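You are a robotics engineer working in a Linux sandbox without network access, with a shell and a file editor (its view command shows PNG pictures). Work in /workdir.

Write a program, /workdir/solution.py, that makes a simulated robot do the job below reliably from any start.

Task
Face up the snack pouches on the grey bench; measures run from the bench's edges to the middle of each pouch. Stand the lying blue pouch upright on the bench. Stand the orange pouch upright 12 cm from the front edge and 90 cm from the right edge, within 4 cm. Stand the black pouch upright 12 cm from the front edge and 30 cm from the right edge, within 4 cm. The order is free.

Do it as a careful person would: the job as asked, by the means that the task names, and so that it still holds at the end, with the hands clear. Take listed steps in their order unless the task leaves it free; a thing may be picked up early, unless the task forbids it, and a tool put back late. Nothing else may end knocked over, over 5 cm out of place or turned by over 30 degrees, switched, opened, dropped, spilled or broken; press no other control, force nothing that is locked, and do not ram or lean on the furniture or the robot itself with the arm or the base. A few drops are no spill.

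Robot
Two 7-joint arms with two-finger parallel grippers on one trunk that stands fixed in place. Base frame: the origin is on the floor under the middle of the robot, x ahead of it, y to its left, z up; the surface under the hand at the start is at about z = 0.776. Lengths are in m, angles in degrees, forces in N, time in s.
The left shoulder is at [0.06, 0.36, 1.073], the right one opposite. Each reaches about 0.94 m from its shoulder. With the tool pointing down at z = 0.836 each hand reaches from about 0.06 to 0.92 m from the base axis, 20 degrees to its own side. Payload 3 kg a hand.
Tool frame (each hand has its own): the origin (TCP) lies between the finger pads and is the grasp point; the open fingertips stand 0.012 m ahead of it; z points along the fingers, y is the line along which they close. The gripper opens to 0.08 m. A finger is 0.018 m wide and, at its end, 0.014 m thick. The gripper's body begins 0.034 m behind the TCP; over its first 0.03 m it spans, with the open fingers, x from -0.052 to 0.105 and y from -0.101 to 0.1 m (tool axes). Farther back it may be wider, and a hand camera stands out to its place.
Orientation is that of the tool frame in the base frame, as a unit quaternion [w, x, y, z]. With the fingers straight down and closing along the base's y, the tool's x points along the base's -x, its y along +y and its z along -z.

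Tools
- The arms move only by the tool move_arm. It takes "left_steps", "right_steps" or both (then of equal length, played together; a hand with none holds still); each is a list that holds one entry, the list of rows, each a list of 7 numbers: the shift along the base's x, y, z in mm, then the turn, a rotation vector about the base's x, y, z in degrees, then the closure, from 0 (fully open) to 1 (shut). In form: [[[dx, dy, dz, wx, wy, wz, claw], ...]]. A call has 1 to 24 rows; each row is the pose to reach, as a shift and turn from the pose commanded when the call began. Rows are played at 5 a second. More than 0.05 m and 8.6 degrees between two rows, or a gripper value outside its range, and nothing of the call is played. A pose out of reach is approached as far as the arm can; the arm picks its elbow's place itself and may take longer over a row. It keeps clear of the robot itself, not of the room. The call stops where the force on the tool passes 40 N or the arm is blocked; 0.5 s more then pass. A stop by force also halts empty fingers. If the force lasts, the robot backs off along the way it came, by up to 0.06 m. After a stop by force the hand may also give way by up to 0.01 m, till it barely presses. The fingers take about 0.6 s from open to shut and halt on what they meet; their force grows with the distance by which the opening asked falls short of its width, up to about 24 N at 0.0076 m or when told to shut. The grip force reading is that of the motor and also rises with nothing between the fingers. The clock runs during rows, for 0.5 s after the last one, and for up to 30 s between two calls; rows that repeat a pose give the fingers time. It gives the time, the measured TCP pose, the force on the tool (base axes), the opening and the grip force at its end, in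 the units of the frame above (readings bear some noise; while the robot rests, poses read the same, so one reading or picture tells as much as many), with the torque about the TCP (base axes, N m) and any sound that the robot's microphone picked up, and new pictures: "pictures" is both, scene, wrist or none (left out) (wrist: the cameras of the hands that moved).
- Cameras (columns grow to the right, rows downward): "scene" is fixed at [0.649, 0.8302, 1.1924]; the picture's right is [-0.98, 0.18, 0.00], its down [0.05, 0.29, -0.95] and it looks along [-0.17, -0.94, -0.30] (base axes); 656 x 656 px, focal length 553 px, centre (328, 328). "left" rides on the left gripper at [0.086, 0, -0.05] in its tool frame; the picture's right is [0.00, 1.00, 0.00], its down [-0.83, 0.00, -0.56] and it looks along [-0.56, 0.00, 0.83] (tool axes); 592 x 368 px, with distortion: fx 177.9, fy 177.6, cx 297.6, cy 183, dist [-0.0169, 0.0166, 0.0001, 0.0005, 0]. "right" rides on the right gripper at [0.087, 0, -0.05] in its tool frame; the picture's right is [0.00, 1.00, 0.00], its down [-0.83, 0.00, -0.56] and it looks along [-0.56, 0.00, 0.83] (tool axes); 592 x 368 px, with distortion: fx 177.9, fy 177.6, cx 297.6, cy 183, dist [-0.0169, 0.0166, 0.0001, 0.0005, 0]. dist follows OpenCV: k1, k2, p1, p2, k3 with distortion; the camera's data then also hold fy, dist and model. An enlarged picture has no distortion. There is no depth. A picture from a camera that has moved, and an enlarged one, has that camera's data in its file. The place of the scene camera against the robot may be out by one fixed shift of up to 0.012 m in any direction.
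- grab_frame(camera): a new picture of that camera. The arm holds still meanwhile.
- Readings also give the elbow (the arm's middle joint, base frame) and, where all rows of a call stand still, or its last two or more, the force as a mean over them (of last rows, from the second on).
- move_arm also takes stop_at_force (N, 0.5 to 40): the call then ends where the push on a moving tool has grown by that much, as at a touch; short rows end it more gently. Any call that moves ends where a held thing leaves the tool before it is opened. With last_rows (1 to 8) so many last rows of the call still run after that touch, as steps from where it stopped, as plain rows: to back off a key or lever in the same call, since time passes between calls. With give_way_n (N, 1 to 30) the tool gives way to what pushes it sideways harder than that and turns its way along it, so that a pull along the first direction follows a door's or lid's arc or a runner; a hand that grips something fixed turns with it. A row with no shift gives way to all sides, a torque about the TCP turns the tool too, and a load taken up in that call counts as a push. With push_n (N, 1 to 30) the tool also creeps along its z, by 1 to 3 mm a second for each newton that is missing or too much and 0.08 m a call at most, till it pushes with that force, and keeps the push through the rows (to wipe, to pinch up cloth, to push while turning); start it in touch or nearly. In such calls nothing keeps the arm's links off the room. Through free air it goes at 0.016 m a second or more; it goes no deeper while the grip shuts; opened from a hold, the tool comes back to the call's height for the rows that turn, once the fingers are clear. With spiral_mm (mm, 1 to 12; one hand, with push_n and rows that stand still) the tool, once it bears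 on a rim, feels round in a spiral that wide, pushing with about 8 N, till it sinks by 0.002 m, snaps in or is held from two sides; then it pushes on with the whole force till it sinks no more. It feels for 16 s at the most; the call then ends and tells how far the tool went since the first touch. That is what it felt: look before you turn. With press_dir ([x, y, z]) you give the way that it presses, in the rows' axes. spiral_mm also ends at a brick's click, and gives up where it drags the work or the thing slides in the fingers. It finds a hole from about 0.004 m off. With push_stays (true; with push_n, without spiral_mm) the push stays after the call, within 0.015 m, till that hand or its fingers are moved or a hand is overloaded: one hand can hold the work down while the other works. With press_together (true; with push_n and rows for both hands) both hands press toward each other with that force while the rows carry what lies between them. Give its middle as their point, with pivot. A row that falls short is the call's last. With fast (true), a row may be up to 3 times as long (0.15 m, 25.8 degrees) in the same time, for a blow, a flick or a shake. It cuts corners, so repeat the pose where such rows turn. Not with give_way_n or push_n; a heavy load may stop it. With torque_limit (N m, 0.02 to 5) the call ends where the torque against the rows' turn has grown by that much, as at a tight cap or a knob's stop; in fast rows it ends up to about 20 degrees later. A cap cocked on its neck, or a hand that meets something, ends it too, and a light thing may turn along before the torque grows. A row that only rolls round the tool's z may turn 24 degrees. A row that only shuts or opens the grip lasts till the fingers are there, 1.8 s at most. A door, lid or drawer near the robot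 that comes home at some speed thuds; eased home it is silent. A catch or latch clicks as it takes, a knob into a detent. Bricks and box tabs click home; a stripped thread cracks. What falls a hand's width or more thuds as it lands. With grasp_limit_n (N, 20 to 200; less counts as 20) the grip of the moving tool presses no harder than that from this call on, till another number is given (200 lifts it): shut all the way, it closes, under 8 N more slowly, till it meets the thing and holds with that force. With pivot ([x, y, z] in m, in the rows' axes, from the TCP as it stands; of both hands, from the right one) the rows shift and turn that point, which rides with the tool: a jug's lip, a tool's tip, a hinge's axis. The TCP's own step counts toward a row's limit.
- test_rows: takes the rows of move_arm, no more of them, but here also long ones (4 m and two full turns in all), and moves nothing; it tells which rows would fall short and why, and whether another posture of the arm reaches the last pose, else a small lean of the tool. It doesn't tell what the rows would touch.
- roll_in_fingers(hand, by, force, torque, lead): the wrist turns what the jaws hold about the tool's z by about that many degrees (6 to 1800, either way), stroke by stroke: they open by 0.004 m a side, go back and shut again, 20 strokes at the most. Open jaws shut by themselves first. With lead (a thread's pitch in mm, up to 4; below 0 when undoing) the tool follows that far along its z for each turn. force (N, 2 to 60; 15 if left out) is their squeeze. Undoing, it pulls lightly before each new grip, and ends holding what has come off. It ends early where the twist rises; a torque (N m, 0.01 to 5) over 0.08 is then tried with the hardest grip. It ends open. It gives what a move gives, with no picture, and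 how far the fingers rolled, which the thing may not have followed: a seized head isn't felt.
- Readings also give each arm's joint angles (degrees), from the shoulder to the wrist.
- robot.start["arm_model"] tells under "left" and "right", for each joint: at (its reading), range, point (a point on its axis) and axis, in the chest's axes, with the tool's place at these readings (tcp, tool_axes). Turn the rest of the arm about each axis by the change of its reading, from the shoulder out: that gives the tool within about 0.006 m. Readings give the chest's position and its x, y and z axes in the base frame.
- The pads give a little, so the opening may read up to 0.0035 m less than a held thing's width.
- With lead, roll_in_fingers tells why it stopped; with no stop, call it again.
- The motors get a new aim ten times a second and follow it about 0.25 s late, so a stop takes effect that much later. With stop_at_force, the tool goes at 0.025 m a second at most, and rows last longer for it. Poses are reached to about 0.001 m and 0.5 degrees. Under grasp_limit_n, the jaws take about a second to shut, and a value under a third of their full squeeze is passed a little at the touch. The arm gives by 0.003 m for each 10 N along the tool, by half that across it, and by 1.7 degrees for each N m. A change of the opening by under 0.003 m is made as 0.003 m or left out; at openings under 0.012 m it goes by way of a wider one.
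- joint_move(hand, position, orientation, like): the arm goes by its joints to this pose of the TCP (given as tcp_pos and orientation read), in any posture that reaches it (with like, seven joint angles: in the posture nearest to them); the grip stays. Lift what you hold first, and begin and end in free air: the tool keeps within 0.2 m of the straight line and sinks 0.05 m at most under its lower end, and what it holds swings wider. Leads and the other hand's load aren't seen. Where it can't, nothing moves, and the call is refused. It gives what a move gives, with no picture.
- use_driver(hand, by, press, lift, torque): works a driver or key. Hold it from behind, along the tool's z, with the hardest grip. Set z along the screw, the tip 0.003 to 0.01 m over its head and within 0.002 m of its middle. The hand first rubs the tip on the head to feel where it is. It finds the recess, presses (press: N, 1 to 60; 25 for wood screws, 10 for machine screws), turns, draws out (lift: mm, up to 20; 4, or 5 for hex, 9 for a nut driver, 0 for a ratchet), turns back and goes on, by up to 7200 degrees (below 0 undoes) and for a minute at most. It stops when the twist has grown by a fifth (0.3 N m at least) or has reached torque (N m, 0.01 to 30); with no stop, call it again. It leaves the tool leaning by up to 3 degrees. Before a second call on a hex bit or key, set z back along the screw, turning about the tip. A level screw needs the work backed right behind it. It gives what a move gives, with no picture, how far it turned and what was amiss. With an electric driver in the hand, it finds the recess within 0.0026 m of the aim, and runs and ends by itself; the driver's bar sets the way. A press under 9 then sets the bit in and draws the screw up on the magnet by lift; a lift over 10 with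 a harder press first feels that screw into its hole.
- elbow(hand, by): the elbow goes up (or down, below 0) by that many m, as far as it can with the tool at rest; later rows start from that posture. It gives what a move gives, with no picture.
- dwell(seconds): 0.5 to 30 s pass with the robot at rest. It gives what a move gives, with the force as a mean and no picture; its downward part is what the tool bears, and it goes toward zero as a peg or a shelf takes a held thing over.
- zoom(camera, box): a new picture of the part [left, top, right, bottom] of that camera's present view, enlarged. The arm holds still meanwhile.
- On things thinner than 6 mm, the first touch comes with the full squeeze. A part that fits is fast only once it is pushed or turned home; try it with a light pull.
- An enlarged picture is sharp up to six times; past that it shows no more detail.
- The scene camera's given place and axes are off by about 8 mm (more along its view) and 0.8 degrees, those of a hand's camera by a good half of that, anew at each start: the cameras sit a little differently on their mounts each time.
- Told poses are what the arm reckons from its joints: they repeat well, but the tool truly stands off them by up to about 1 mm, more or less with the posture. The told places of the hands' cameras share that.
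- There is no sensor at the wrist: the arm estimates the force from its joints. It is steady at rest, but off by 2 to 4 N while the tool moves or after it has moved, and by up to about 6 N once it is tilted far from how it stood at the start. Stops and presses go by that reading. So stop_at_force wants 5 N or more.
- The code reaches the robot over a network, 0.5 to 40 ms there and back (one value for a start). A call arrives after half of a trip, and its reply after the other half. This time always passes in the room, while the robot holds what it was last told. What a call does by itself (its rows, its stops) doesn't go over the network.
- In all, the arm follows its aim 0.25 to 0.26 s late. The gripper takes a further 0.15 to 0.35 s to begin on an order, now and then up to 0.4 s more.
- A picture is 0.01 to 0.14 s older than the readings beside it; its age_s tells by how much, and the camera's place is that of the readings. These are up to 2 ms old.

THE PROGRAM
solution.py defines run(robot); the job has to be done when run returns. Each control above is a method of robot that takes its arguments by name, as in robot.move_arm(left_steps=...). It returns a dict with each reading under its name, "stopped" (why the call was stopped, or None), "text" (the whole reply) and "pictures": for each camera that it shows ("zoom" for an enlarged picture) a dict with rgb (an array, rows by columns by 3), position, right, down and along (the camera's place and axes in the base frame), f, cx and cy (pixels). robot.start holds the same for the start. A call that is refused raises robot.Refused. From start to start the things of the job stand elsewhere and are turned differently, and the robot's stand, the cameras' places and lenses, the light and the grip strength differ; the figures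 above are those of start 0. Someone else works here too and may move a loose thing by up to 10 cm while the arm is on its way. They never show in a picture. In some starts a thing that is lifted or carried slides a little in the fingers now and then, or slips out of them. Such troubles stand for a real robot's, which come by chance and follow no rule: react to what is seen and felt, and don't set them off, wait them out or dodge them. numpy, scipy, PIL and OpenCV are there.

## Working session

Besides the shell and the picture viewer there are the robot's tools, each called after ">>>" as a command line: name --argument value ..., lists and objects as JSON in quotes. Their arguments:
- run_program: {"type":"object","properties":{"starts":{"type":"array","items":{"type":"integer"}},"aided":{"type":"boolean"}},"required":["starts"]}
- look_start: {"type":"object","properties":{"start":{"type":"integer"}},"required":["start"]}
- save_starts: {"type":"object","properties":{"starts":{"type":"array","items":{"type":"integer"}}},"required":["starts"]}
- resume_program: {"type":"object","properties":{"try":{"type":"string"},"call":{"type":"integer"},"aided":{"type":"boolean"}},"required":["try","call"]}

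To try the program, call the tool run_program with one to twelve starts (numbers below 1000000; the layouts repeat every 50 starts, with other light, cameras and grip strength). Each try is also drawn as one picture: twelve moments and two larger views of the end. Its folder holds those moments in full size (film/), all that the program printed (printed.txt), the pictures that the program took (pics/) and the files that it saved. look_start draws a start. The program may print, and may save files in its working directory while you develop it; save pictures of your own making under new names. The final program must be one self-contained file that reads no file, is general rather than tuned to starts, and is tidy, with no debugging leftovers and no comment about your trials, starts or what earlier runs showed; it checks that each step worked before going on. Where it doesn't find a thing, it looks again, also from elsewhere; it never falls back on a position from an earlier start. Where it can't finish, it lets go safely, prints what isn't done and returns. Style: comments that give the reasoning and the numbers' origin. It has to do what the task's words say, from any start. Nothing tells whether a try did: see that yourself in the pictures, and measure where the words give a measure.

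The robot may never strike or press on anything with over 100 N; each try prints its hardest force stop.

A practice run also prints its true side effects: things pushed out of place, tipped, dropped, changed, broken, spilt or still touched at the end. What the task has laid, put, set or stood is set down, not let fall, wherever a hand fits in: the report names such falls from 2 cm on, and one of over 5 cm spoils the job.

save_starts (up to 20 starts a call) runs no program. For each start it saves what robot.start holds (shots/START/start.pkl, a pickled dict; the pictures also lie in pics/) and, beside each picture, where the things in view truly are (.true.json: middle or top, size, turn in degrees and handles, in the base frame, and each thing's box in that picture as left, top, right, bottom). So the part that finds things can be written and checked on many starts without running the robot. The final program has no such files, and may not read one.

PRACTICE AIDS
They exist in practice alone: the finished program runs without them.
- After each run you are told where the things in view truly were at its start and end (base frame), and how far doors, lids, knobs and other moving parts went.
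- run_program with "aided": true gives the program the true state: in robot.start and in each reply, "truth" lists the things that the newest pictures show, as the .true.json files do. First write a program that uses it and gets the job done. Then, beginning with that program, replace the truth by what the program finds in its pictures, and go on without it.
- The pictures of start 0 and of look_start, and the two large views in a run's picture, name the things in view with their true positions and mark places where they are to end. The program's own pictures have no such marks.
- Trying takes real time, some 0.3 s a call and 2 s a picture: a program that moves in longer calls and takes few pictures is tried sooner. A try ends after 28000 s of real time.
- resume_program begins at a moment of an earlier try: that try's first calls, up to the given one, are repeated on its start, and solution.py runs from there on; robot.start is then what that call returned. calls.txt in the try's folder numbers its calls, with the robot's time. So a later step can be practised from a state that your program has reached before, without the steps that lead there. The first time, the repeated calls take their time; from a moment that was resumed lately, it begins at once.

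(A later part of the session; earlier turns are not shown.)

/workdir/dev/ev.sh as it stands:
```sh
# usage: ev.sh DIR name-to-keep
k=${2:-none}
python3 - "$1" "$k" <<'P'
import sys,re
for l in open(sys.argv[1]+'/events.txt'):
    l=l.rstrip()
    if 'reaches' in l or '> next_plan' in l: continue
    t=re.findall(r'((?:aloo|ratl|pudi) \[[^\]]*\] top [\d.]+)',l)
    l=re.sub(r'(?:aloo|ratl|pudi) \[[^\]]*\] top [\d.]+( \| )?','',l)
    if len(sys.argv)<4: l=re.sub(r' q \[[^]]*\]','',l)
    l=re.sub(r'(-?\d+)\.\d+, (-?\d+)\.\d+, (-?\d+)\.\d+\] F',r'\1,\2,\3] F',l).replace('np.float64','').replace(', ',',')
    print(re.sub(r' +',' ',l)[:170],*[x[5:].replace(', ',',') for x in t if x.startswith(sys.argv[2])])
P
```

>>> run_program --starts '[1,26,28,3,14,4,25,2,27,7,6,13]' --aided true

```text
start 1: the program ran to its end; ended at 218 s after 135 calls; force stops 0; side effects: ratlami tipped; ratlami was dropped, not set down; ratlami sev pouch was let fall 7 cm into its place; picture: runs/022_start1/film.png
truly, at the start (base frame, m): aloo sev pouch middle [0.649, 0.03, 0.814], turned -90.0 degrees; filling bench top [0.85, 0.31, 0.776], turned -90.0 degrees; ratlami sev pouch middle [0.754, 0.221, 0.917], turned -19.0 degrees; pudina mix pouch middle [0.815, -0.436, 0.917], turned -47.0 degrees
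truly, at the end (base frame, m): aloo sev pouch middle [0.704, 0.022, 0.916]; filling bench top [0.85, 0.31, 0.776], turned -90.0 degrees; ratlami sev pouch middle [0.76, 0.379, 0.829]; pudina mix pouch middle [0.569, -0.243, 0.917]
truly, parts that move: scanner clear key slides from 0 (shut) to 3 (open) mm: -0 at the start, -0 to -0 on the way, -0 at the end; print key slides from 0 (shut) to 3 (open) mm: -0 at the start, -0 to -0 on the way, -0 at the end
variant ('orange', True, 0)
Not done: the orange pouch was not found.
Done: the blue pouch is standing, 26.1 cm from the front edge and 55.2 cm from the right edge.
Done: the black pouch is standing, 13.0 cm from the front edge and 28.7 cm from the right edge.

start 26: the program ran to its end; ended at 225 s after 145 calls; force stops 0; side effects: ratlami tipped; ratlami was dropped, not set down; ratlami sev pouch was let fall 9 cm into its place; picture: runs/022_start26/film.png
truly, at the start (base frame, m): aloo sev pouch middle [0.549, 0.08, 0.814], turned -90.0 degrees; filling bench top [0.75, 0.36, 0.776], turned -90.0 degrees; ratlami sev pouch middle [0.654, 0.352, 0.917], turned 48.0 degrees; pudina mix pouch middle [0.712, -0.27, 0.917], turned -137.0 degrees; lid middle [0.675, 0.565, 0.835], turned -88.0 degrees; vanilla round pack middle [0.47, 0.65, 0.798], turned -90.0 degrees; food box middle [0.675, 0.565, 0.806], turned -88.0 degrees
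truly, at the end (base frame, m): aloo sev pouch middle [0.605, 0.107, 0.916]; filling bench top [0.75, 0.36, 0.776], turned -90.0 degrees; ratlami sev pouch middle [0.659, 0.408, 0.818]; pudina mix pouch middle [0.467, -0.189, 0.917]
truly, parts that move: scanner clear key slides from 0 (shut) to 3 (open) mm: -0 at the start, -0 to -0 on the way, -0 at the end; print key slides from 0 (shut) to 3 (open) mm: -0 at the start, -0 to -0 on the way, -0 at the end
variant ('orange', True, 0)
Not done: the orange pouch was not found.
Done: the blue pouch is standing, 25.9 cm from the front edge and 59.3 cm from the right edge.
Done: the black pouch is standing, 12.5 cm from the front edge and 29.7 cm from the right edge.

start 28: the program ran to its end; ended at 211 s after 137 calls; force stops 0; side effects: ratlami tipped; ratlami was dropped, not set down; ratlami sev pouch was let fall 7 cm into its place; picture: runs/022_start28/film.png
truly, at the start (base frame, m): aloo sev pouch middle [0.599, 0.03, 0.814], turned -90.0 degrees; filling bench top [0.8, 0.31, 0.776], turned -90.0 degrees; ratlami sev pouch middle [0.749, 0.236, 0.917], turned -30.0 degrees; pudina mix pouch middle [0.771, -0.419, 0.917], turned -87.0 degrees; lid middle [0.725, 0.515, 0.835], turned -88.0 degrees
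truly, at the end (base frame, m): aloo sev pouch middle [0.651, 0.002, 0.916]; filling bench top [0.8, 0.31, 0.776], turned -90.0 degrees; ratlami sev pouch middle [0.682, 0.42, 0.848]; pudina mix pouch middle [0.511, -0.235, 0.917]
truly, parts that move: scanner clear key slides from 0 (shut) to 3 (open) mm: -0 at the start, -0 to -0 on the way, -0 at the end; print key slides from 0 (shut) to 3 (open) mm: -0 at the start, -0 to -0 on the way, -0 at the end
variant ('orange', True, 0)
Looking again: stopped in row 1 (right hand): the held thing left the tool; the commanded pose is now the measured one
Not done: the orange pouch was not found.
Done: the blue pouch is standing, 26.1 cm from the front edge and 53.7 cm from the right edge.
Done: the black pouch is standing, 11.9 cm from the front edge and 30.1 cm from the right edge.

start 3: the program ran to its end; ended at 242 s after 157 calls; force stops 0; side effects: pudina tipped; pudina was dropped, not set down; pudina mix pouch was let fall 11 cm into its place; picture: runs/022_start3/film.png
truly, at the start (base frame, m): aloo sev pouch middle [0.649, 0.03, 0.814], turned -90.0 degrees; ratlami sev pouch middle [0.788, 0.256, 0.917], turned -55.0 degrees; pudina mix pouch middle [0.828, -0.232, 0.917], turned -131.0 degrees; lid middle [0.775, 0.515, 0.835], turned -88.0 degrees; vanilla round pack middle [0.57, 0.6, 0.798], turned -90.0 degrees; food box middle [0.775, 0.515, 0.806], turned -88.0 degrees
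truly, at the end (base frame, m): aloo sev pouch middle [0.695, 0.031, 0.916]; filling bench top [0.85, 0.31, 0.776], turned -90.0 degrees; ratlami sev pouch middle [0.561, 0.373, 0.917]; pudina mix pouch middle [0.781, -0.211, 0.802]
truly, parts that move: print key slides from 0 (shut) to 3 (open) mm: -0 at the start, -0 to -0 on the way, -0 at the end
variant ('black', True, 0)
Looking again: the right hand fell short
Looking again: the right hand fell short
Looking again: the right hand fell short
Looking again: the right hand fell short
Looking again: the right hand fell short
Done: the orange pouch is standing, 11.9 cm from the front edge and 89.8 cm from the right edge.
Done: the blue pouch is standing, 25.2 cm from the front edge and 56.0 cm from the right edge.
Not done: the black pouch is face up, 32.3 cm from the front edge and 32.2 cm from the right edge.

start 14: the program ran to its end; ended at 253 s after 167 calls; force stops 0; side effects: pudina tipped; pudina was dropped, not set down; pudina mix pouch was let fall 11 cm into its place; picture: runs/022_start14/film.png
truly, at the start (base frame, m): aloo sev pouch middle [0.599, -0.02, 0.814], turned -90.0 degrees; filling bench top [0.8, 0.26, 0.776], turned -90.0 degrees; ratlami sev pouch middle [0.672, 0.233, 0.917], turned -175.0 degrees; pudina mix pouch middle [0.788, -0.298, 0.917], turned 36.0 degrees; lid middle [0.725, 0.465, 0.835], turned -88.0 degrees; vanilla round pack middle [0.52, 0.55, 0.798], turned -90.0 degrees
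truly, at the end (base frame, m): aloo sev pouch middle [0.645, 0.008, 0.916]; filling bench top [0.8, 0.26, 0.776], turned -90.0 degrees; ratlami sev pouch middle [0.517, 0.303, 0.917]; pudina mix pouch middle [0.733, -0.286, 0.802]
truly, parts that move: print key slides from 0 (shut) to 3 (open) mm: -0 at the start, -0 to -0 on the way, -0 at the end
variant ('black', True, 0)
Looking again: the right hand fell short
Looking again: the right hand fell short
Looking again: the right hand fell short
Looking again: the right hand fell short
Looking again: the right hand fell short
Done: the orange pouch is standing, 11.9 cm from the front edge and 89.2 cm from the right edge.
Done: the blue pouch is standing, 25.1 cm from the front edge and 59.9 cm from the right edge.
Not done: the black pouch is face up, 32.9 cm from the front edge and 30.4 cm from the right edge.

start 4: the program ran to its end; ended at 181 s after 142 calls; force stops 0; side effects: aloo fallen was dropped, not set down; aloo sev pouch was let fall 11 cm into its place; picture: runs/022_start4/film.png
truly, at the start (base frame, m): aloo sev pouch middle [0.549, 0.03, 0.814], turned -90.0 degrees; filling bench top [0.75, 0.31, 0.776], turned -90.0 degrees; ratlami sev pouch middle [0.707, 0.305, 0.917], turned -170.0 degrees; pudina mix pouch middle [0.727, -0.357, 0.917], turned 53.0 degrees; lid middle [0.675, 0.515, 0.835], turned -88.0 degrees; food box middle [0.675, 0.515, 0.806], turned -88.0 degrees; vanilla round pack middle [0.47, 0.6, 0.798], turned -90.0 degrees
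truly, at the end (base frame, m): aloo sev pouch middle [0.828, 0.0, 0.802]; filling bench top [0.75, 0.31, 0.776], turned -90.0 degrees; ratlami sev pouch middle [0.469, 0.361, 0.917]; pudina mix pouch middle [0.463, -0.236, 0.917]
truly, parts that move: scanner clear key slides from 0 (shut) to 3 (open) mm: -0 at the start, -0 to -0 on the way, -0 at the end; print key slides from 0 (shut) to 3 (open) mm: -0 at the start, -0 to -0 on the way, -0 at the end; label printer lid turns from 0 (shut) to 105 (open) degrees: -0 at the start, -0 to -0 on the way, -0 at the end
variant ('blue', True, 0)
Done: the orange pouch is standing, 12.0 cm from the front edge and 90.2 cm from the right edge.
Not done: the blue pouch is face up, 47.5 cm from the front edge and 54.6 cm from the right edge.
Done: the black pouch is standing, 12.1 cm from the front edge and 30.5 cm from the right edge.

start 25: the program ran to its end; ended at 209 s after 132 calls; force stops 0; side effects: none; picture: runs/022_start25/film.png
truly, at the start (base frame, m): aloo sev pouch middle [0.599, 0.03, 0.814], turned -90.0 degrees; filling bench top [0.8, 0.31, 0.776], turned -90.0 degrees; ratlami sev pouch middle [0.681, 0.208, 0.917], turned -11.0 degrees; pudina mix pouch middle [0.778, -0.276, 0.917], turned -38.0 degrees; lid middle [0.725, 0.515, 0.835], turned -88.0 degrees; vanilla round pack middle [0.52, 0.6, 0.798], turned -90.0 degrees; food box middle [0.725, 0.515, 0.806], turned -88.0 degrees
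truly, at the end (base frame, m): aloo sev pouch middle [0.649, 0.033, 0.916]; filling bench top [0.8, 0.31, 0.776], turned -90.0 degrees; ratlami sev pouch middle [0.516, 0.374, 0.917]; pudina mix pouch middle [0.512, -0.234, 0.917]
variant ('blue', True, 0)
Done: the orange pouch is standing, 12.5 cm from the front edge and 90.2 cm from the right edge.
Done: the blue pouch is standing, 25.5 cm from the front edge and 56.4 cm from the right edge.
Done: the black pouch is standing, 11.5 cm from the front edge and 30.1 cm from the right edge.

start 2: the program ran to its end; ended at 228 s after 167 calls; force stops 0; side effects: ratlami tipped; ratlami was dropped, not set down; ratlami sev pouch was let fall 7 cm into its place; picture: runs/022_start2/film.png
truly, at the start (base frame, m): aloo sev pouch middle [0.549, 0.08, 0.814], turned -90.0 degrees; filling bench top [0.75, 0.36, 0.776], turned -90.0 degrees; ratlami sev pouch middle [0.713, 0.31, 0.917], turned 178.0 degrees; pudina mix pouch middle [0.727, -0.144, 0.917], turned 19.0 degrees; vanilla round pack middle [0.47, 0.65, 0.798], turned -90.0 degrees; lid middle [0.675, 0.565, 0.835], turned -88.0 degrees
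truly, at the end (base frame, m): aloo sev pouch middle [0.588, 0.164, 0.916]; filling bench top [0.75, 0.36, 0.776], turned -90.0 degrees; ratlami sev pouch middle [0.716, 0.14, 0.803]; pudina mix pouch middle [0.464, -0.183, 0.917]
truly, parts that move: print key slides from 0 (shut) to 3 (open) mm: -0 at the start, -0 to -0 on the way, -0 at the end; label printer lid turns from 0 (shut) to 105 (open) degrees: -0 at the start, -0 to -0 on the way, -0 at the end
variant ('orange', False, 180)
Not done: the orange pouch was not found.
Done: the blue pouch is standing, 23.9 cm from the front edge and 64.7 cm from the right edge.
Done: the black pouch is standing, 11.5 cm from the front edge and 30.7 cm from the right edge.

start 27: the program ran to its end; ended at 107 s after 66 calls; force stops 0; side effects: ratlami tipped; ratlami was dropped, not set down; ratlami sev pouch was let fall 8 cm into its place; picture: runs/022_start27/film.png
truly, at the start (base frame, m): aloo sev pouch middle [0.599, 0.03, 0.814], turned -90.0 degrees; ratlami sev pouch middle [0.758, 0.266, 0.917], turned 144.0 degrees; pudina mix pouch middle [0.782, -0.299, 0.917], turned -32.0 degrees; lid middle [0.725, 0.515, 0.835], turned -88.0 degrees
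truly, at the end (base frame, m): aloo sev pouch middle [0.596, 0.029, 0.8]; filling bench top [0.8, 0.31, 0.776], turned -90.0 degrees; ratlami sev pouch middle [0.64, 0.15, 0.826]; pudina mix pouch middle [0.515, -0.228, 0.917]
truly, parts that move: scanner clear key slides from 0 (shut) to 3 (open) mm: -0 at the start, -0 to -0 on the way, -0 at the end; print key slides from 0 (shut) to 3 (open) mm: -0 at the start, -0 to -0 on the way, -0 at the end; label printer switch slides from 0 (shut) to 12 (open) mm: 12 at the start, 12 to 12 on the way, 12 at the end; label printer lid turns from 0 (shut) to 105 (open) degrees: -0 at the start, -0 to -0 on the way, -0 at the end
variant ('orange', False, 180)
Not done: the orange pouch was not found.
Not done: the blue pouch was not found.
Done: the black pouch is standing, 12.2 cm from the front edge and 30.3 cm from the right edge.

start 7: the program ran to its end; ended at 107 s after 108 calls; force stops 0; side effects: ratlami tipped; ratlami was dropped, not set down; ratlami sev pouch was let fall 10 cm into its place; picture: runs/022_start7/film.png
truly, at the start (base frame, m): aloo sev pouch middle [0.649, 0.03, 0.814], turned -90.0 degrees; filling bench top [0.85, 0.31, 0.776], turned -90.0 degrees; ratlami sev pouch middle [0.713, 0.32, 0.917], turned 162.0 degrees; pudina mix pouch middle [0.825, -0.381, 0.917], turned 44.0 degrees
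truly, at the end (base frame, m): aloo sev pouch middle [0.647, 0.028, 0.8]; filling bench top [0.85, 0.31, 0.776], turned -90.0 degrees; ratlami sev pouch middle [0.645, 0.163, 0.822]; pudina mix pouch middle [0.566, -0.234, 0.917]
truly, parts that move: print key slides from 0 (shut) to 3 (open) mm: -0 at the start, -0 to -0 on the way, -0 at the end
variant ('orange', False, 180)
Not done: the orange pouch is face up, 19.6 cm from the front edge and 69.6 cm from the right edge.
Not done: the blue pouch was not found.
Done: the black pouch is standing, 12.4 cm from the front edge and 29.6 cm from the right edge.

start 6: the program ran to its end; ended at 177 s after 112 calls; force stops 0; side effects: pudina tipped; pudina on the floor; pudina was dropped, not set down; picture: runs/022_start6/film.png
truly, at the start (base frame, m): aloo sev pouch middle [0.599, 0.03, 0.814], turned -90.0 degrees; filling bench top [0.8, 0.31, 0.776], turned -90.0 degrees; ratlami sev pouch middle [0.755, 0.234, 0.917], turned -149.0 degrees; pudina mix pouch middle [0.781, -0.369, 0.917], turned 144.0 degrees; lid middle [0.725, 0.515, 0.835], turned -88.0 degrees; food box middle [0.725, 0.515, 0.806], turned -88.0 degrees; vanilla round pack middle [0.52, 0.6, 0.798], turned -90.0 degrees
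truly, at the end (base frame, m): aloo sev pouch middle [0.655, 0.026, 0.916]; filling bench top [0.8, 0.31, 0.776], turned -90.0 degrees; ratlami sev pouch middle [0.516, 0.363, 0.917]; pudina mix pouch middle [0.663, -0.812, 0.027]
truly, parts that move: print key slides from 0 (shut) to 3 (open) mm: -0 at the start, -0 to -0 on the way, -0 at the end
variant ('black', False, 180)
Done: the orange pouch is standing, 12.1 cm from the front edge and 90.2 cm from the right edge.
Done: the blue pouch is standing, 26.3 cm from the front edge and 56.4 cm from the right edge.
Not done: the black pouch was not found.

start 13: the program ran to its end; ended at 210 s after 154 calls; force stops 0; side effects: pudina tipped; picture: runs/022_start13/film.png
truly, at the start (base frame, m): aloo sev pouch middle [0.599, 0.03, 0.814], turned -90.0 degrees; filling bench top [0.8, 0.31, 0.776], turned -90.0 degrees; ratlami sev pouch middle [0.742, 0.29, 0.917], turned -130.0 degrees; pudina mix pouch middle [0.763, -0.235, 0.917], turned 155.0 degrees; vanilla round pack middle [0.52, 0.6, 0.798], turned -90.0 degrees; lid middle [0.725, 0.515, 0.835], turned -88.0 degrees
truly, at the end (base frame, m): aloo sev pouch middle [0.649, 0.018, 0.916]; filling bench top [0.8, 0.31, 0.776], turned -90.0 degrees; ratlami sev pouch middle [0.515, 0.36, 0.917]; pudina mix pouch middle [0.494, -0.245, 0.801]
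truly, parts that move: print key slides from 0 (shut) to 3 (open) mm: -0 at the start, -0 to -0 on the way, -0 at the end
variant ('black', False, 180)
Looking again: the right hand fell short
Done: the orange pouch is standing, 12.0 cm from the front edge and 89.5 cm from the right edge.
Done: the blue pouch is standing, 25.9 cm from the front edge and 55.2 cm from the right edge.
Not done: the black pouch is face up, 8.7 cm from the front edge and 28.4 cm from the right edge.
```

```bash
cd /workdir && bash dev/ev.sh runs/022_start14 pudi q | awk '$1>150 && $1<200' | cut -c1-230; ls runs/022_start14 runs/022_start14/film
```

```text
 150.3 r [0.662,0.001,1.066,88,-9,0] F [-1.1,0.7,-4.0] w 0.0015 29.7  [0.733,-0.286,0.802] top 0.857
 151.0 r [0.662,0.001,1.059,88,-9,0] F [-0.2,1.1,-2.2] w 0.0015 30.2  [0.733,-0.286,0.802] top 0.857
 151.8 r [0.662,0.001,1.055,88,-9,0] F [-1.3,0.0,-1.7] w 0.0017 29.9  [0.733,-0.286,0.802] top 0.857
 151.8 > let_go
 152.9 r [0.662,0.001,1.054,88,-9,0] F [-1.4,0.0,-0.7] w 0.0158 0.0  [0.733,-0.286,0.802] top 0.857
 154.6 r [0.662,0.001,1.054,88,-9,0] F [-1.2,0.0,-0.8] w 0.06 0.0  [0.733,-0.286,0.802] top 0.857
 154.6 > watch
 154.6 look 21 left  [0.733,-0.286,0.802] top 0.857
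 154.6 < watch blue standing [0.644,0.009] 179 b 0.024 fit 0.32 sc 0.023
 156.7 r [0.662,0.0,1.1,88,-9,0] F [-1.3,0.7,-2.1] w 0.06 0.2  [0.733,-0.286,0.802] top 0.857
 156.7 > watch
 156.7 look 22 left  [0.733,-0.286,0.802] top 0.857
 156.7 < watch blue standing [0.652,0.009] 176 b 0.024 fit 0.48 sc 0.035
 156.7 > survey
 162.1 r [0.3,-0.24,1.319,-0,0,-16] F [-0.3,0.4,-1.9] w 0.06 0.0  [0.733,-0.286,0.802] top 0.857
 162.1 look 23 left  [0.733,-0.286,0.802] top 0.857
 162.1 look 24 right  [0.733,-0.286,0.802] top 0.857
 162.1 find orange standing [0.516,0.3] -177 b 0 fit 0.58 sc 0.082
 162.1 find blue standing [0.648,0.006] 179 b 0.024 fit 0.55 sc 0.075
 162.1 find black face up [0.726,-0.289] 4 b 0 fit 0.50 sc 0.031
 162.1 < next_plan ('right','black',(0.203),(0.24),[0.686,-0.292,0.852,94.377,8.0,-0.0],[0.66,-0.233,1.082,-90.0,10.0,-0.0])
 162.1 > stand_up
 172.9 r [0.776,-0.282,1.141,94,7,0] F [-1.1,-0.2,0.7] w 0.0559 0.2  [0.733,-0.286,0.802] top 0.857
 172.9 SETBACK stand_up the right hand fell short
 172.9 > recover
 174.2 r [0.776,-0.283,1.141,94,7,0] F [-0.5,0.6,0.1] w 0.06 0.3  [0.733,-0.286,0.802] top 0.857
 174.2 > survey
 174.9 r [0.776,-0.283,1.143,94,7,0] F [-0.5,0.3,0.1] w 0.06 0.1  [0.733,-0.286,0.802] top 0.857
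 180.1 r [0.3,-0.24,1.319,-0,-0,-15] F [-0.3,0.7,-1.7] w 0.06 0.1  [0.733,-0.286,0.802] top 0.857
 180.1 look 25 left  [0.733,-0.286,0.802] top 0.857
 180.1 look 26 right  [0.733,-0.286,0.802] top 0.857
 180.1 find orange standing [0.516,0.299] -177 b 0 fit 0.57 sc 0.080
 180.1 find blue standing [0.648,0.006] 179 b 0.024 fit 0.54 sc 0.073
 180.1 find black face up [0.728,-0.287] 4 b 0 fit 0.52 sc 0.032
 180.1 < next_plan ('right','black',(0.205),(0.25),[0.688,-0.29,0.852,94.377,8.0,-0.0],[0.66,-0.233,1.082,-90.0,10.0,-0.0])
 180.1 > stand_up
 191.6 r [0.774,-0.28,1.142,94,7,-0] F [0.0,-0.2,-1.5] w 0.0559 0.1  [0.733,-0.286,0.802] top 0.857
 191.6 SETBACK stand_up the right hand fell short
 191.6 > recover
 192.8 r [0.774,-0.281,1.142,94,7,-0] F [0.4,-0.1,-0.1] w 0.06 0.2  [0.733,-0.286,0.802] top 0.857
 192.8 > survey
 193.6 r [0.774,-0.28,1.145,94,7,-0] F [-0.5,0.1,-0.3] w 0.06 0.0  [0.733,-0.286,0.802] top 0.857
 198.8 r [0.3,-0.24,1.319,-0,0,-15] F [-0.2,-0.6,-2.0] w 0.06 0.0  [0.733,-0.286,0.802] top 0.857
 198.8 look 27 left  [0.733,-0.286,0.802] top 0.857
 198.8 look 28 right  [0.733,-0.286,0.802] top 0.857
 198.8 find orange standing [0.516,0.3] -177 b 0 fit 0.58 sc 0.081
 198.8 find blue standing [0.648,0.004] 179 b 0.024 fit 0.55 sc 0.074
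 198.8 find black face up [0.728,-0.289] 4 b 0 fit 0.49 sc 0.031
 198.8 < next_plan ('right','black',(0.203),(0.24),[0.688,-0.292,0.852,94.377,8.0,-0.0],[0.66,-0.233,1.082,-90.0,10.0,-0.0])
 198.8 > stand_up
runs/022_start14:
calls.txt
events.txt
film
film.png
log.pkl
pics
printed.txt
solution.py

runs/022_start14/film:
00_0s.png
01_24s.png
02_37s.png
03_61s.png
04_82s.png
05_100s.png
06_112s.png
07_137s.png
08_168s.png
09_203s.png
10_228s.png
11_253s.png
```

View /workdir/runs/022_start2/film.png

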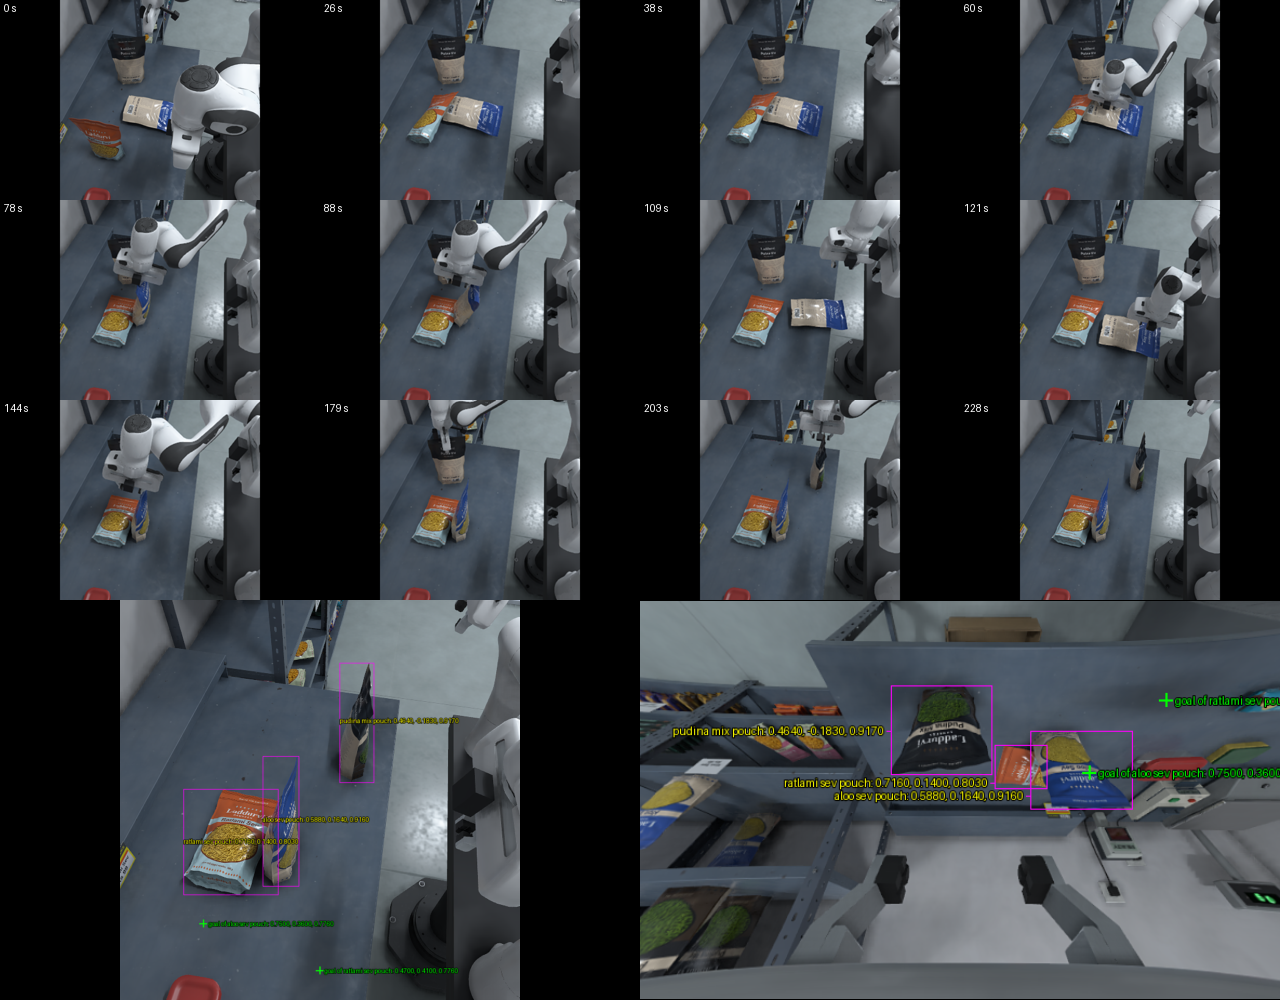

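```bash
cd /workdir && bash dev/ev.sh runs/022_start13 pudi | grep -v 'look [0-9]' | awk '$1>10' | grep -v -e 'find orange' -e 'find blue' -e watch -e confirm | awk '$1>100' | cut -c1-190 | head -90
```

```text
 101.5 r [0.527,0.04,0.878,82,-8,-0] F [0.9,2.5,0.2] w 0.056 0.1  [0.667,-0.429,0.802] top 0.857
 103.6 r [0.527,0.04,0.852,82,-7,-0] F [-0.8,2.2,2.4] w 0.056 0.0 stopped in row 3 (right hand): the force on the tool changed by as much as was asked; the  [0.667,-0.429,0.802] top 0.857
 104.7 r [0.526,0.041,0.849,83,-8,0] F [0.4,2.2,9.2] w 0.056 0.0  [0.667,-0.429,0.802] top 0.857
 105.7 r [0.518,0.03,0.847,89,-8,-0] F [4.7,6.9,10.5] w 0.0563 0.9  [0.667,-0.429,0.802] top 0.857
 107.2 r [0.418,0.03,0.915,90,-7,0] F [-0.2,1.4,-0.1] w 0.056 0.0  [0.667,-0.429,0.802] top 0.857
 110.4 r [0.325,0.056,0.788,84,-54,-0] F [-0.2,2.3,1.1] w 0.056 0.1  [0.667,-0.429,0.802] top 0.857
 112.8 r [0.37,0.051,0.788,84,-54,-0] F [-2.2,2.5,-1.3] w 0.056 0.1  [0.667,-0.429,0.802] top 0.857
 114.3 r [0.382,0.051,0.826,84,-55,-0] F [-3.7,2.5,-3.0] w 0.056 0.8  [0.667,-0.429,0.802] top 0.857
 114.3 > pinch
 115.8 r [0.381,0.051,0.826,84,-55,-0] F [-3.5,2.4,-2.3] w 0.0013 34.2  [0.667,-0.429,0.802] top 0.857
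 119.9 r [0.657,0.023,1.034,84,-9,0] F [-1.1,2.7,1.2] w 0.0016 35.9  [0.667,-0.429,0.802] top 0.857
 121.2 r [0.658,0.022,1.081,84,-9,-0] F [-0.8,2.6,-6.0] w 0.001 34.4  [0.667,-0.429,0.802] top 0.857
 121.2 > set_down
 122.0 r [0.658,0.023,1.076,84,-9,-0] F [-0.8,1.5,-3.8] w 0.001 34.0  [0.667,-0.429,0.802] top 0.857
 122.7 r [0.657,0.022,1.071,84,-9,-0] F [-1.5,2.5,-3.6] w 0.001 33.8  [0.667,-0.429,0.802] top 0.857
 123.4 r [0.658,0.022,1.066,84,-9,-0] F [-1.7,2.5,-3.7] w 0.001 34.0  [0.667,-0.429,0.802] top 0.857
 124.1 r [0.657,0.023,1.06,84,-9,-0] F [-1.0,1.5,-2.1] w 0.001 34.2  [0.667,-0.429,0.802] top 0.857
 124.8 r [0.658,0.022,1.057,84,-9,-0] F [-1.5,2.5,-2.3] w 0.001 33.8  [0.667,-0.429,0.802] top 0.857
 125.6 r [0.658,0.022,1.051,84,-9,-0] F [-0.9,1.6,-0.7] w 0.001 33.8  [0.667,-0.429,0.802] top 0.857
 126.3 r [0.657,0.022,1.045,84,-9,-0] F [-1.1,2.1,1.5] w 0.001 33.7  [0.667,-0.429,0.802] top 0.857
 126.3 > let_go
 127.2 r [0.657,0.022,1.045,84,-9,-0] F [-0.7,1.9,1.3] w 0.016 0.0  [0.667,-0.429,0.802] top 0.857
 128.9 r [0.657,0.022,1.045,84,-9,-0] F [-0.9,2.0,1.1] w 0.0602 0.1  [0.667,-0.429,0.802] top 0.857
 130.8 r [0.657,0.022,1.09,84,-9,-0] F [-1.6,3.2,-1.9] w 0.0602 0.0  [0.667,-0.429,0.802] top 0.857
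 130.8 > survey
 136.4 r [0.301,-0.24,1.319,0,-0,-16] F [-0.4,2.6,-0.1] w 0.0602 0.0  [0.667,-0.429,0.802] top 0.857
 136.4 find black face up [0.657,-0.434] -114 b 0 fit 0.52 sc 0.043
 136.4 < next_plan ('right','black',(0.038),(-4.13),[0.673,-0.398,0.852,155.73,-8.0,0.0],[0.658,-0.237,1.082,90.0,-10.0,0.0])
 136.4 > stand_up
 146.8 r [0.548,-0.34,1.19,155,-2,0] F [-2.3,2.1,-0.1] w 0.056 0.1  [0.667,-0.429,0.802] top 0.857
 149.1 r [0.632,-0.488,1.139,155,-7,-0] F [-0.9,2.8,1.7] w 0.056 0.0  [0.667,-0.429,0.802] top 0.857
 151.1 r [0.632,-0.489,0.921,155,-7,-0] F [-1.1,1.9,-0.2] w 0.056 0.0  [0.667,-0.429,0.802] top 0.857
 151.1 find black face up [0.667,-0.443] -114 b 0 fit 0.53 sc 0.476
 153.9 r [0.683,-0.407,0.878,155,-8,0] F [-1.3,2.2,-1.0] w 0.056 0.0  [0.667,-0.429,0.802] top 0.857
 155.8 r [0.684,-0.407,0.854,155,-8,-0] F [-1.5,2.7,3.3] w 0.056 0.0 stopped in row 3 (right hand): the force on the tool changed by as much as was asked; the  [0.668,-0.429,0.801] top 0.855
 155.8 find black face up [0.672,-0.438] -116 b 0 fit 0.60 sc 0.725
 157.1 r [0.684,-0.407,0.851,155,-8,0] F [0.6,2.8,7.2] w 0.0563 0.9  [0.667,-0.429,0.801] top 0.855
 162.4 r [0.525,-0.242,0.85,92,-8,-0] F [4.6,-1.2,7.8] w 0.057 3.1  [0.537,-0.303,0.823] top 0.894
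 163.2 r [0.518,-0.234,0.85,89,-7,0] F [4.2,0.2,7.4] w 0.057 2.6  [0.533,-0.299,0.826] top 0.899
 164.8 r [0.417,-0.236,0.918,90,-6,-0] F [1.0,1.5,-1.2] w 0.056 0.1  [0.548,-0.31,0.802] top 0.859
 164.8 find black face up [0.532,-0.317] -136 b 0 fit 0.70 sc 0.405
 167.6 r [0.56,-0.289,0.877,134,-7,0] F [0.6,2.0,0.7] w 0.056 0.1  [0.548,-0.31,0.802] top 0.858
 169.6 r [0.561,-0.289,0.852,134,-8,-0] F [-0.6,2.4,1.8] w 0.0563 0.6 stopped in row 3 (right hand): the force on the tool changed by as much as was asked; the  [0.548,-0.31,0.802] top 0.856
 169.6 find black face up [0.545,-0.323] -133 b 0 fit 0.73 sc 0.998
 170.8 r [0.562,-0.29,0.848,134,-8,0] F [-1.1,2.3,6.9] w 0.0563 0.4  [0.549,-0.31,0.801] top 0.855
 173.0 r [0.517,-0.234,0.846,89,-8,-0] F [3.2,2.6,6.9] w 0.0566 2.2  [0.536,-0.298,0.815] top 0.885
 175.8 r [0.418,-0.236,0.919,90,-7,0] F [0.8,0.6,-0.8] w 0.056 0.1  [0.549,-0.307,0.802] top 0.858
 175.8 find black face up [0.535,-0.314] -136 b 0 fit 0.71 sc 0.421
 179.4 r [0.564,-0.287,0.878,134,-7,0] F [-1.2,1.6,0.7] w 0.056 0.0  [0.549,-0.307,0.802] top 0.858
 181.4 r [0.564,-0.286,0.852,134,-8,0] F [-0.5,2.1,3.5] w 0.0563 0.1 stopped in row 3 (right hand): the force on the tool changed by as much as was asked; the  [0.549,-0.306,0.802] top 0.855
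 181.4 find black face up [0.55,-0.316] -136 b 0 fit 0.74 sc 1.007
 182.7 r [0.564,-0.286,0.848,134,-8,-0] F [-0.9,0.8,11.2] w 0.0563 1.3  [0.549,-0.306,0.801] top 0.854
 184.8 r [0.518,-0.236,0.844,89,-8,-0] F [5.4,-3.0,9.9] w 0.0566 2.5  [0.508,-0.275,0.806] top 0.871
 186.7 r [0.418,-0.236,0.918,90,-7,-0] F [1.0,1.9,-0.9] w 0.056 0.0  [0.509,-0.277,0.802] top 0.858
 186.7 find black face up [0.495,-0.284] -154 b 0 fit 0.73 sc 0.625
 189.2 r [0.532,-0.268,0.877,115,-7,0] F [-1.1,1.3,1.6] w 0.056 0.0  [0.509,-0.277,0.802] top 0.858
 191.3 r [0.532,-0.266,0.85,115,-8,-0] F [-2.2,2.5,4.1] w 0.0563 0.3 stopped in row 2 (right hand): the force on the tool changed by as much as was asked; the  [0.509,-0.276,0.801] top 0.855
 191.3 find black face up [0.501,-0.288] -151 b 0 fit 0.76 sc 0.965
 192.8 r [0.532,-0.267,0.846,115,-8,0] F [0.0,4.7,12.7] w 0.056 0.5  [0.509,-0.276,0.8] top 0.856
 194.1 r [0.519,-0.235,0.842,89,-8,0] F [-0.6,-4.6,14.3] w 0.056 0.2  [0.493,-0.241,0.801] top 0.86
 196.1 r [0.418,-0.235,0.917,90,-7,-0] F [-0.3,3.3,2.3] w 0.056 0.0  [0.494,-0.245,0.801] top 0.857
 196.1 find black face up [0.48,-0.25] -174 b 0 fit 0.77 sc 0.724
 199.5 r [0.34,-0.26,0.921,94,-46,-0] F [0.6,3.1,-0.5] w 0.056 0.0  [0.494,-0.245,0.801] top 0.857
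 199.5 SETBACK stand_up the right hand fell short
 199.5 > recover
 200.8 r [0.341,-0.261,0.921,94,-46,-0] F [0.5,3.0,-0.8] w 0.0602 0.0  [0.494,-0.245,0.801] top 0.857
 200.8 > survey
 201.5 r [0.341,-0.261,0.921,94,-46,-0] F [0.5,3.1,-0.8] w 0.0602 0.0  [0.494,-0.245,0.801] top 0.857
 203.4 r [0.354,-0.26,1.083,94,-36,-0] F [-0.1,2.6,-0.4] w 0.0602 0.0  [0.494,-0.245,0.801] top 0.857
 204.1 r [0.356,-0.26,1.082,94,-36,-0] F [0.1,2.9,-0.2] w 0.0602 0.0  [0.494,-0.245,0.801] top 0.857
 204.1 find black face up [0.482,-0.253] -176 b 0 fit 0.47 sc 0.173
 204.1 < next_plan None
```

```bash
cd /workdir && grep -n "left the tool" runs/022_start28/events.txt | cut -c1-40; t=$(grep "left the tool" runs/022_start28/events.txt | head -1 | awk '{print $1}'); bash dev/ev.sh runs/022_start28 aloo | awk -v t=$t '$1>t-12 && $1<t+14' | cut -c1-200;  bash dev/ev.sh runs/022_start25 aloo | grep -A12 TOPPLE | cut -c1-200
```

```text
120: 123.0     r [0.66, 0.002, 1.065, 88
121: 123.0 SETBACK set_down stopped in r
122: 123.0 SETBACK stand_up stopped in r
 112.7 r [0.371,0.009,0.788,88,-54,0] F [2.2,0.7,2.6] w 0.0561 0.1  [0.483,0.011,0.799] top 0.848
 114.2 r [0.382,0.009,0.826,88,-55,-0] F [1.1,-0.6,-0.8] w 0.0561 0.7  [0.487,0.011,0.804] top 0.848
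 114.2 > pinch
 115.5 r [0.383,0.009,0.826,88,-54,-0] F [1.5,-0.9,0.3] w 0.0015 41.1  [0.499,0.01,0.81] top 0.847
 119.7 r [0.658,0.002,1.033,88,-9,-0] F [-0.6,-1.8,3.0] w 0.0003 43.4  [0.663,0.009,0.914] top 1.06
 121.0 r [0.659,0.002,1.08,88,-9,0] F [-1.1,-0.9,-4.7] w 0.0 32.0  [0.656,0.0,0.932] top 1.085
 121.0 > set_down
 121.8 r [0.659,0.002,1.076,88,-9,0] F [-0.5,-0.7,-3.9] w 0.0 32.8  [0.665,0.005,0.922] top 1.073
 122.5 r [0.659,0.003,1.071,88,-9,-0] F [-0.9,-1.6,-0.8] w 0.0 31.6  [0.661,0.005,0.917] top 1.064
 123.0 r [0.66,0.002,1.065,88,-9,0] F [-0.6,-1.1,-0.6] w 0.0 31.8 stopped in row 1 (right hand): the held thing left the tool; the commanded pose is now the  [0.655,0.002,0.917] top 1.059
 123.0 SETBACK set_down stopped in row 1 (right hand): the held thing left the tool; the commanded pose is now the measured one
 123.0 SETBACK stand_up stopped in row 1 (right hand): the held thing left the tool; the commanded pose is now the measured one
 123.0 > recover
 123.0 > let_go
 124.2 r [0.66,0.002,1.065,88,-9,0] F [-0.4,-1.2,-0.4] w 0.0161 0.0  [0.652,0.002,0.916] top 1.057
 125.7 r [0.66,0.002,1.066,88,-9,0] F [-0.5,-1.0,-0.4] w 0.0605 0.0  [0.652,0.002,0.916] top 1.057
 125.7 > watch
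 125.7 look 21 left  [0.652,0.002,0.916] top 1.057
 125.7 < watch blue standing [0.658,-0.002] 168 b 0.024 fit 0.50 sc 0.038
 127.6 r [0.66,0.002,1.11,88,-9,0] F [1.2,0.1,-0.7] w 0.0605 0.0  [0.651,0.002,0.916] top 1.056
 127.6 > watch
 127.6 look 22 left  [0.651,0.002,0.916] top 1.056
 127.6 < watch blue standing [0.658,-0.002] 173 b 0.024 fit 0.58 sc 0.042
 128.7 r [0.66,0.002,1.11,88,-9,0] F [1.2,0.0,-0.6] w 0.0605 0.1  [0.651,0.002,0.916] top 1.056
 128.7 > survey
 129.9 l [0.299,0.241,1.32,0,0,-16] F [1.4,0.0,-2.1] w 0.0071 0.0  [0.651,0.002,0.916] top 1.056
 134.8 r [0.301,-0.24,1.32,-0,0,-16] F [1.0,-1.0,0.1] w 0.0605 0.0  [0.651,0.002,0.916] top 1.056
 134.8 look 23 left  [0.651,0.002,0.916] top 1.056
 134.8 look 24 right  [0.651,0.002,0.916] top 1.056
 134.8 find None
 134.8 find blue standing [0.658,0.006] 172 b 0.024 fit 0.54 sc 0.072
 134.8 find black standing [0.776,-0.42] -177 b 0.024 fit 0.57 sc 0.052
 58.0 TOPPLE blue 0.0
 68.3 r [0.397,0.036,1.03,90,-0,0] F [-0.2,-0.6,1.2] w 0.009 0.0  [0.453,0.035,0.799] top 0.848
 70.9 r [0.546,0.036,1.02,90,0,-0] F [-1.8,-1.7,-0.3] w 0.009 0.1  [0.453,0.035,0.799] top 0.848
 73.0 r [0.546,0.036,1.02,90,0,-0] F [-1.8,-1.7,-0.5] w 0.009 0.1  [0.453,0.035,0.799] top 0.848
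 73.0 > survey
 78.3 r [0.315,-0.241,1.312,6,-0,-15] F [0.9,-1.5,0.1] w 0.009 0.0  [0.453,0.035,0.799] top 0.848
 79.0 r [0.3,-0.241,1.32,0,-0,-15] F [-1.2,-0.2,0.6] w 0.009 0.1  [0.453,0.035,0.799] top 0.848
 79.0 look 10 left  [0.453,0.035,0.799] top 0.848
 79.0 look 11 right  [0.453,0.035,0.799] top 0.848
 79.0 find orange standing [0.677,0.216] -103 b 0 fit 0.44 sc 0.033
 79.0 find blue face down [0.447,0.036] -180 b 0 fit 0.64 sc 0.131
 79.0 find black standing [0.774,-0.271] -129 b 0.024 fit 0.56 sc 0.027
 79.0 < next_plan ('left','orange',(0.66),(-2.51),[0.677,0.216,1.028,-12.972,0.0,-0.0],[0.515,0.372,1.082,-90.0,0.0,-0.0])
```

```bash
cd /workdir && bash dev/ev.sh runs/022_start25 aloo | awk '$1>10 && $1<59' | grep -v 'look [0-9]' | cut -c1-200
```

```text
 19.2 r [0.535,0.032,1.14,90,-7,0] F [-0.5,-1.8,1.1] w 0.0562 0.0  [0.599,0.03,0.814] top 0.852
 21.1 r [0.535,0.031,0.922,90,-8,0] F [0.4,-1.1,1.7] w 0.0562 0.0  [0.599,0.03,0.814] top 0.852
 21.1 find blue face down [0.596,0.025] 179 b 0 fit 0.89 sc 0.767
 23.3 r [0.636,0.025,0.877,88,-7,0] F [-0.4,-0.9,1.0] w 0.0562 0.0  [0.599,0.03,0.814] top 0.852
 25.3 r [0.636,0.024,0.852,88,-7,0] F [-0.4,-1.4,3.3] w 0.0558 0.1 stopped in row 3 (right hand): the force on the tool changed by as much as was asked; the  [0.597,0.03,0.8] top 0.848
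 25.3 find blue face down [0.598,0.029] -177 b 0 fit 0.46 sc 0.502
 26.6 r [0.636,0.024,0.85,88,-8,-0] F [0.5,-1.1,8.4] w 0.0558 0.1  [0.597,0.03,0.8] top 0.848
 29.7 r [0.518,0.042,0.848,89,-8,-0] F [4.5,-1.1,10.0] w 0.0562 1.4  [0.484,0.047,0.799] top 0.851
 31.3 r [0.417,0.042,0.917,90,-7,0] F [0.4,-1.1,-1.0] w 0.0562 0.0  [0.481,0.047,0.799] top 0.848
 31.3 find blue face down [0.477,0.039] 179 b 0 fit 0.82 sc 0.720
 34.5 r [0.322,0.042,0.788,88,-54,-0] F [-0.5,-1.0,3.1] w 0.0562 0.0  [0.481,0.047,0.799] top 0.848
 36.9 r [0.367,0.042,0.789,88,-54,-0] F [-2.0,1.1,0.8] w 0.0562 0.1  [0.481,0.047,0.799] top 0.848
 38.4 r [0.379,0.041,0.826,88,-54,0] F [-0.6,-0.4,0.8] w 0.0562 1.1  [0.485,0.046,0.804] top 0.848
 38.4 > pinch
 39.5 r [0.379,0.041,0.825,88,-54,0] F [-0.1,-0.2,1.7] w 0.0012 43.2  [0.497,0.045,0.809] top 0.847
 43.8 r [0.655,0.035,1.034,88,-10,-0] F [-1.3,1.0,3.6] w 0.0 38.4  [0.661,0.042,0.914] top 1.065
 45.3 r [0.655,0.034,1.081,88,-9,0] F [-0.5,-0.2,-4.9] w 0.0 33.1  [0.653,0.033,0.935] top 1.089
 45.3 > set_down
 46.0 r [0.655,0.034,1.077,88,-9,0] F [-0.5,-0.3,-3.7] w 0.0 32.5  [0.654,0.03,0.93] top 1.084
 46.7 r [0.655,0.035,1.071,88,-9,0] F [-0.6,-0.1,-2.5] w 0.0 32.6  [0.656,0.03,0.925] top 1.078
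 47.4 r [0.654,0.033,1.067,88,-9,0] F [0.0,0.7,-1.4] w 0.0 32.0  [0.656,0.032,0.922] top 1.074
 48.2 r [0.655,0.034,1.062,88,-9,0] F [-0.5,0.3,-1.3] w 0.0 33.8  [0.654,0.033,0.92] top 1.07
 48.2 > let_go
 49.3 r [0.655,0.034,1.06,88,-9,0] F [-0.7,-0.2,-1.0] w 0.016 0.1  [0.654,0.033,0.919] top 1.068
 50.6 r [0.655,0.034,1.061,88,-9,0] F [-1.1,0.1,-0.3] w 0.0601 0.1  [0.596,0.033,0.912] top 1.041
 50.6 > watch
 50.6 < watch blue standing [0.607,0.006] -129 b 0.024 fit -0.37 sc -0.006
 52.6 r [0.655,0.034,1.106,88,-9,0] F [-0.3,-0.2,-1.0] w 0.0601 0.0  [0.453,0.035,0.799] top 0.848
 52.6 > survey
 58.0 r [0.3,-0.24,1.32,-0,0,-16] F [0.1,-0.2,-1.0] w 0.0601 0.0  [0.453,0.035,0.799] top 0.848
 58.0 find orange standing [0.677,0.216] -103 b 0 fit 0.44 sc 0.032
 58.0 find blue face down [0.447,0.036] -180 b 0 fit 0.64 sc 0.131
 58.0 find black standing [0.774,-0.272] -129 b 0.024 fit 0.60 sc 0.030
 58.0 TOPPLE blue 0.0
```

```bash
cd /workdir && awk '$1>195' runs/022_start13/events.txt | grep -v -e reaches | cut -c1-200 | head -40; tail -25 runs/022_start13/calls.txt | cut -c1-250
```

```text
 196.1     r [0.418, -0.235, 0.917, 90.081, -7.542, -0.076] F [-0.3, 3.3, 2.3] w 0.056 0.0 q [71, -24, -59, 161, -45, 32, -38, -0.27, 0.09, -0.28]  aloo [0.649, 0.018, 0.916] top 1.057 | ratl [0.515, 
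 196.1 look 31 right aloo [0.649, 0.018, 0.916] top 1.057 | ratl [0.515, 0.36, 0.917] top 1.059 | pudi [0.494, -0.245, 0.801] top 0.857
 196.1 find black face up [0.48, -0.25] -174 b 0 fit 0.77 sc 0.724
 199.5     r [0.34, -0.26, 0.921, 94.849, -46.352, -0.205] F [0.6, 3.1, -0.5] w 0.056 0.0 q [4, -31, 19, 174, -154, 9, 82, -0.28, 0.1, -0.44]  aloo [0.649, 0.018, 0.916] top 1.057 | ratl [0.515, 0.36,
 199.5 SETBACK stand_up the right hand fell short
 199.5 > recover
 200.8     r [0.341, -0.261, 0.921, 94.849, -46.352, -0.205] F [0.5, 3.0, -0.8] w 0.0602 0.0 q [4, -31, 19, 174, -154, 9, 82, -0.28, 0.04, -0.44]  aloo [0.649, 0.018, 0.916] top 1.057 | ratl [0.515, 0
 200.8 > survey
 201.5     r [0.341, -0.261, 0.921, 94.849, -46.352, -0.205] F [0.5, 3.1, -0.8] w 0.0602 0.0 q [4, -31, 19, 174, -154, 9, 82, -0.27, 0.03, -0.46]  aloo [0.649, 0.018, 0.916] top 1.057 | ratl [0.515, 0
 203.4     r [0.354, -0.26, 1.083, 94.609, -36.552, -0.426] F [-0.1, 2.6, -0.4] w 0.0602 0.0 q [-8, -41, 20, 150, -163, -33, 87, -0.23, -0.09, -0.39]  aloo [0.649, 0.018, 0.916] top 1.057 | ratl [0.51
 204.1     r [0.356, -0.26, 1.082, 94.779, -36.471, -0.293] F [0.1, 2.9, -0.2] w 0.0602 0.0 q [-8, -41, 21, 150, -163, -33, 86, -0.24, 0.04, -0.37]  aloo [0.649, 0.018, 0.916] top 1.057 | ratl [0.515,
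 204.1 look 32 left aloo [0.649, 0.018, 0.916] top 1.057 | ratl [0.515, 0.36, 0.917] top 1.059 | pudi [0.494, -0.245, 0.801] top 0.857
 204.1 look 33 right aloo [0.649, 0.018, 0.916] top 1.057 | ratl [0.515, 0.36, 0.917] top 1.059 | pudi [0.494, -0.245, 0.801] top 0.857
 204.1 find orange standing [0.515, 0.358] -176 b 0 fit 0.59 sc 0.073
 204.1 find blue standing [0.654, 0.015] 171 b 0.024 fit 0.53 sc 0.073
 204.1 find black face up [0.482, -0.253] -176 b 0 fit 0.47 sc 0.173
 204.1 > next_plan
 204.1 < next_plan None
130 201.5 s move_arm
131 203.4 s move_arm
132 204.1 s move_arm
133 204.1 s grab_frame
134 204.4 s grab_frame
135 209.3 s test_rows
136 209.3 s test_rows
137 209.3 s test_rows
138 209.3 s test_rows
139 209.3 s test_rows
140 209.4 s test_rows
141 209.4 s test_rows
142 209.4 s test_rows
143 209.4 s test_rows
144 209.4 s test_rows
145 209.4 s test_rows
146 209.5 s test_rows
147 209.5 s test_rows
148 209.5 s test_rows
149 209.5 s test_rows
150 209.5 s test_rows
151 209.5 s test_rows
152 209.6 s test_rows
153 209.6 s test_rows
154 209.6 s test_rows
```

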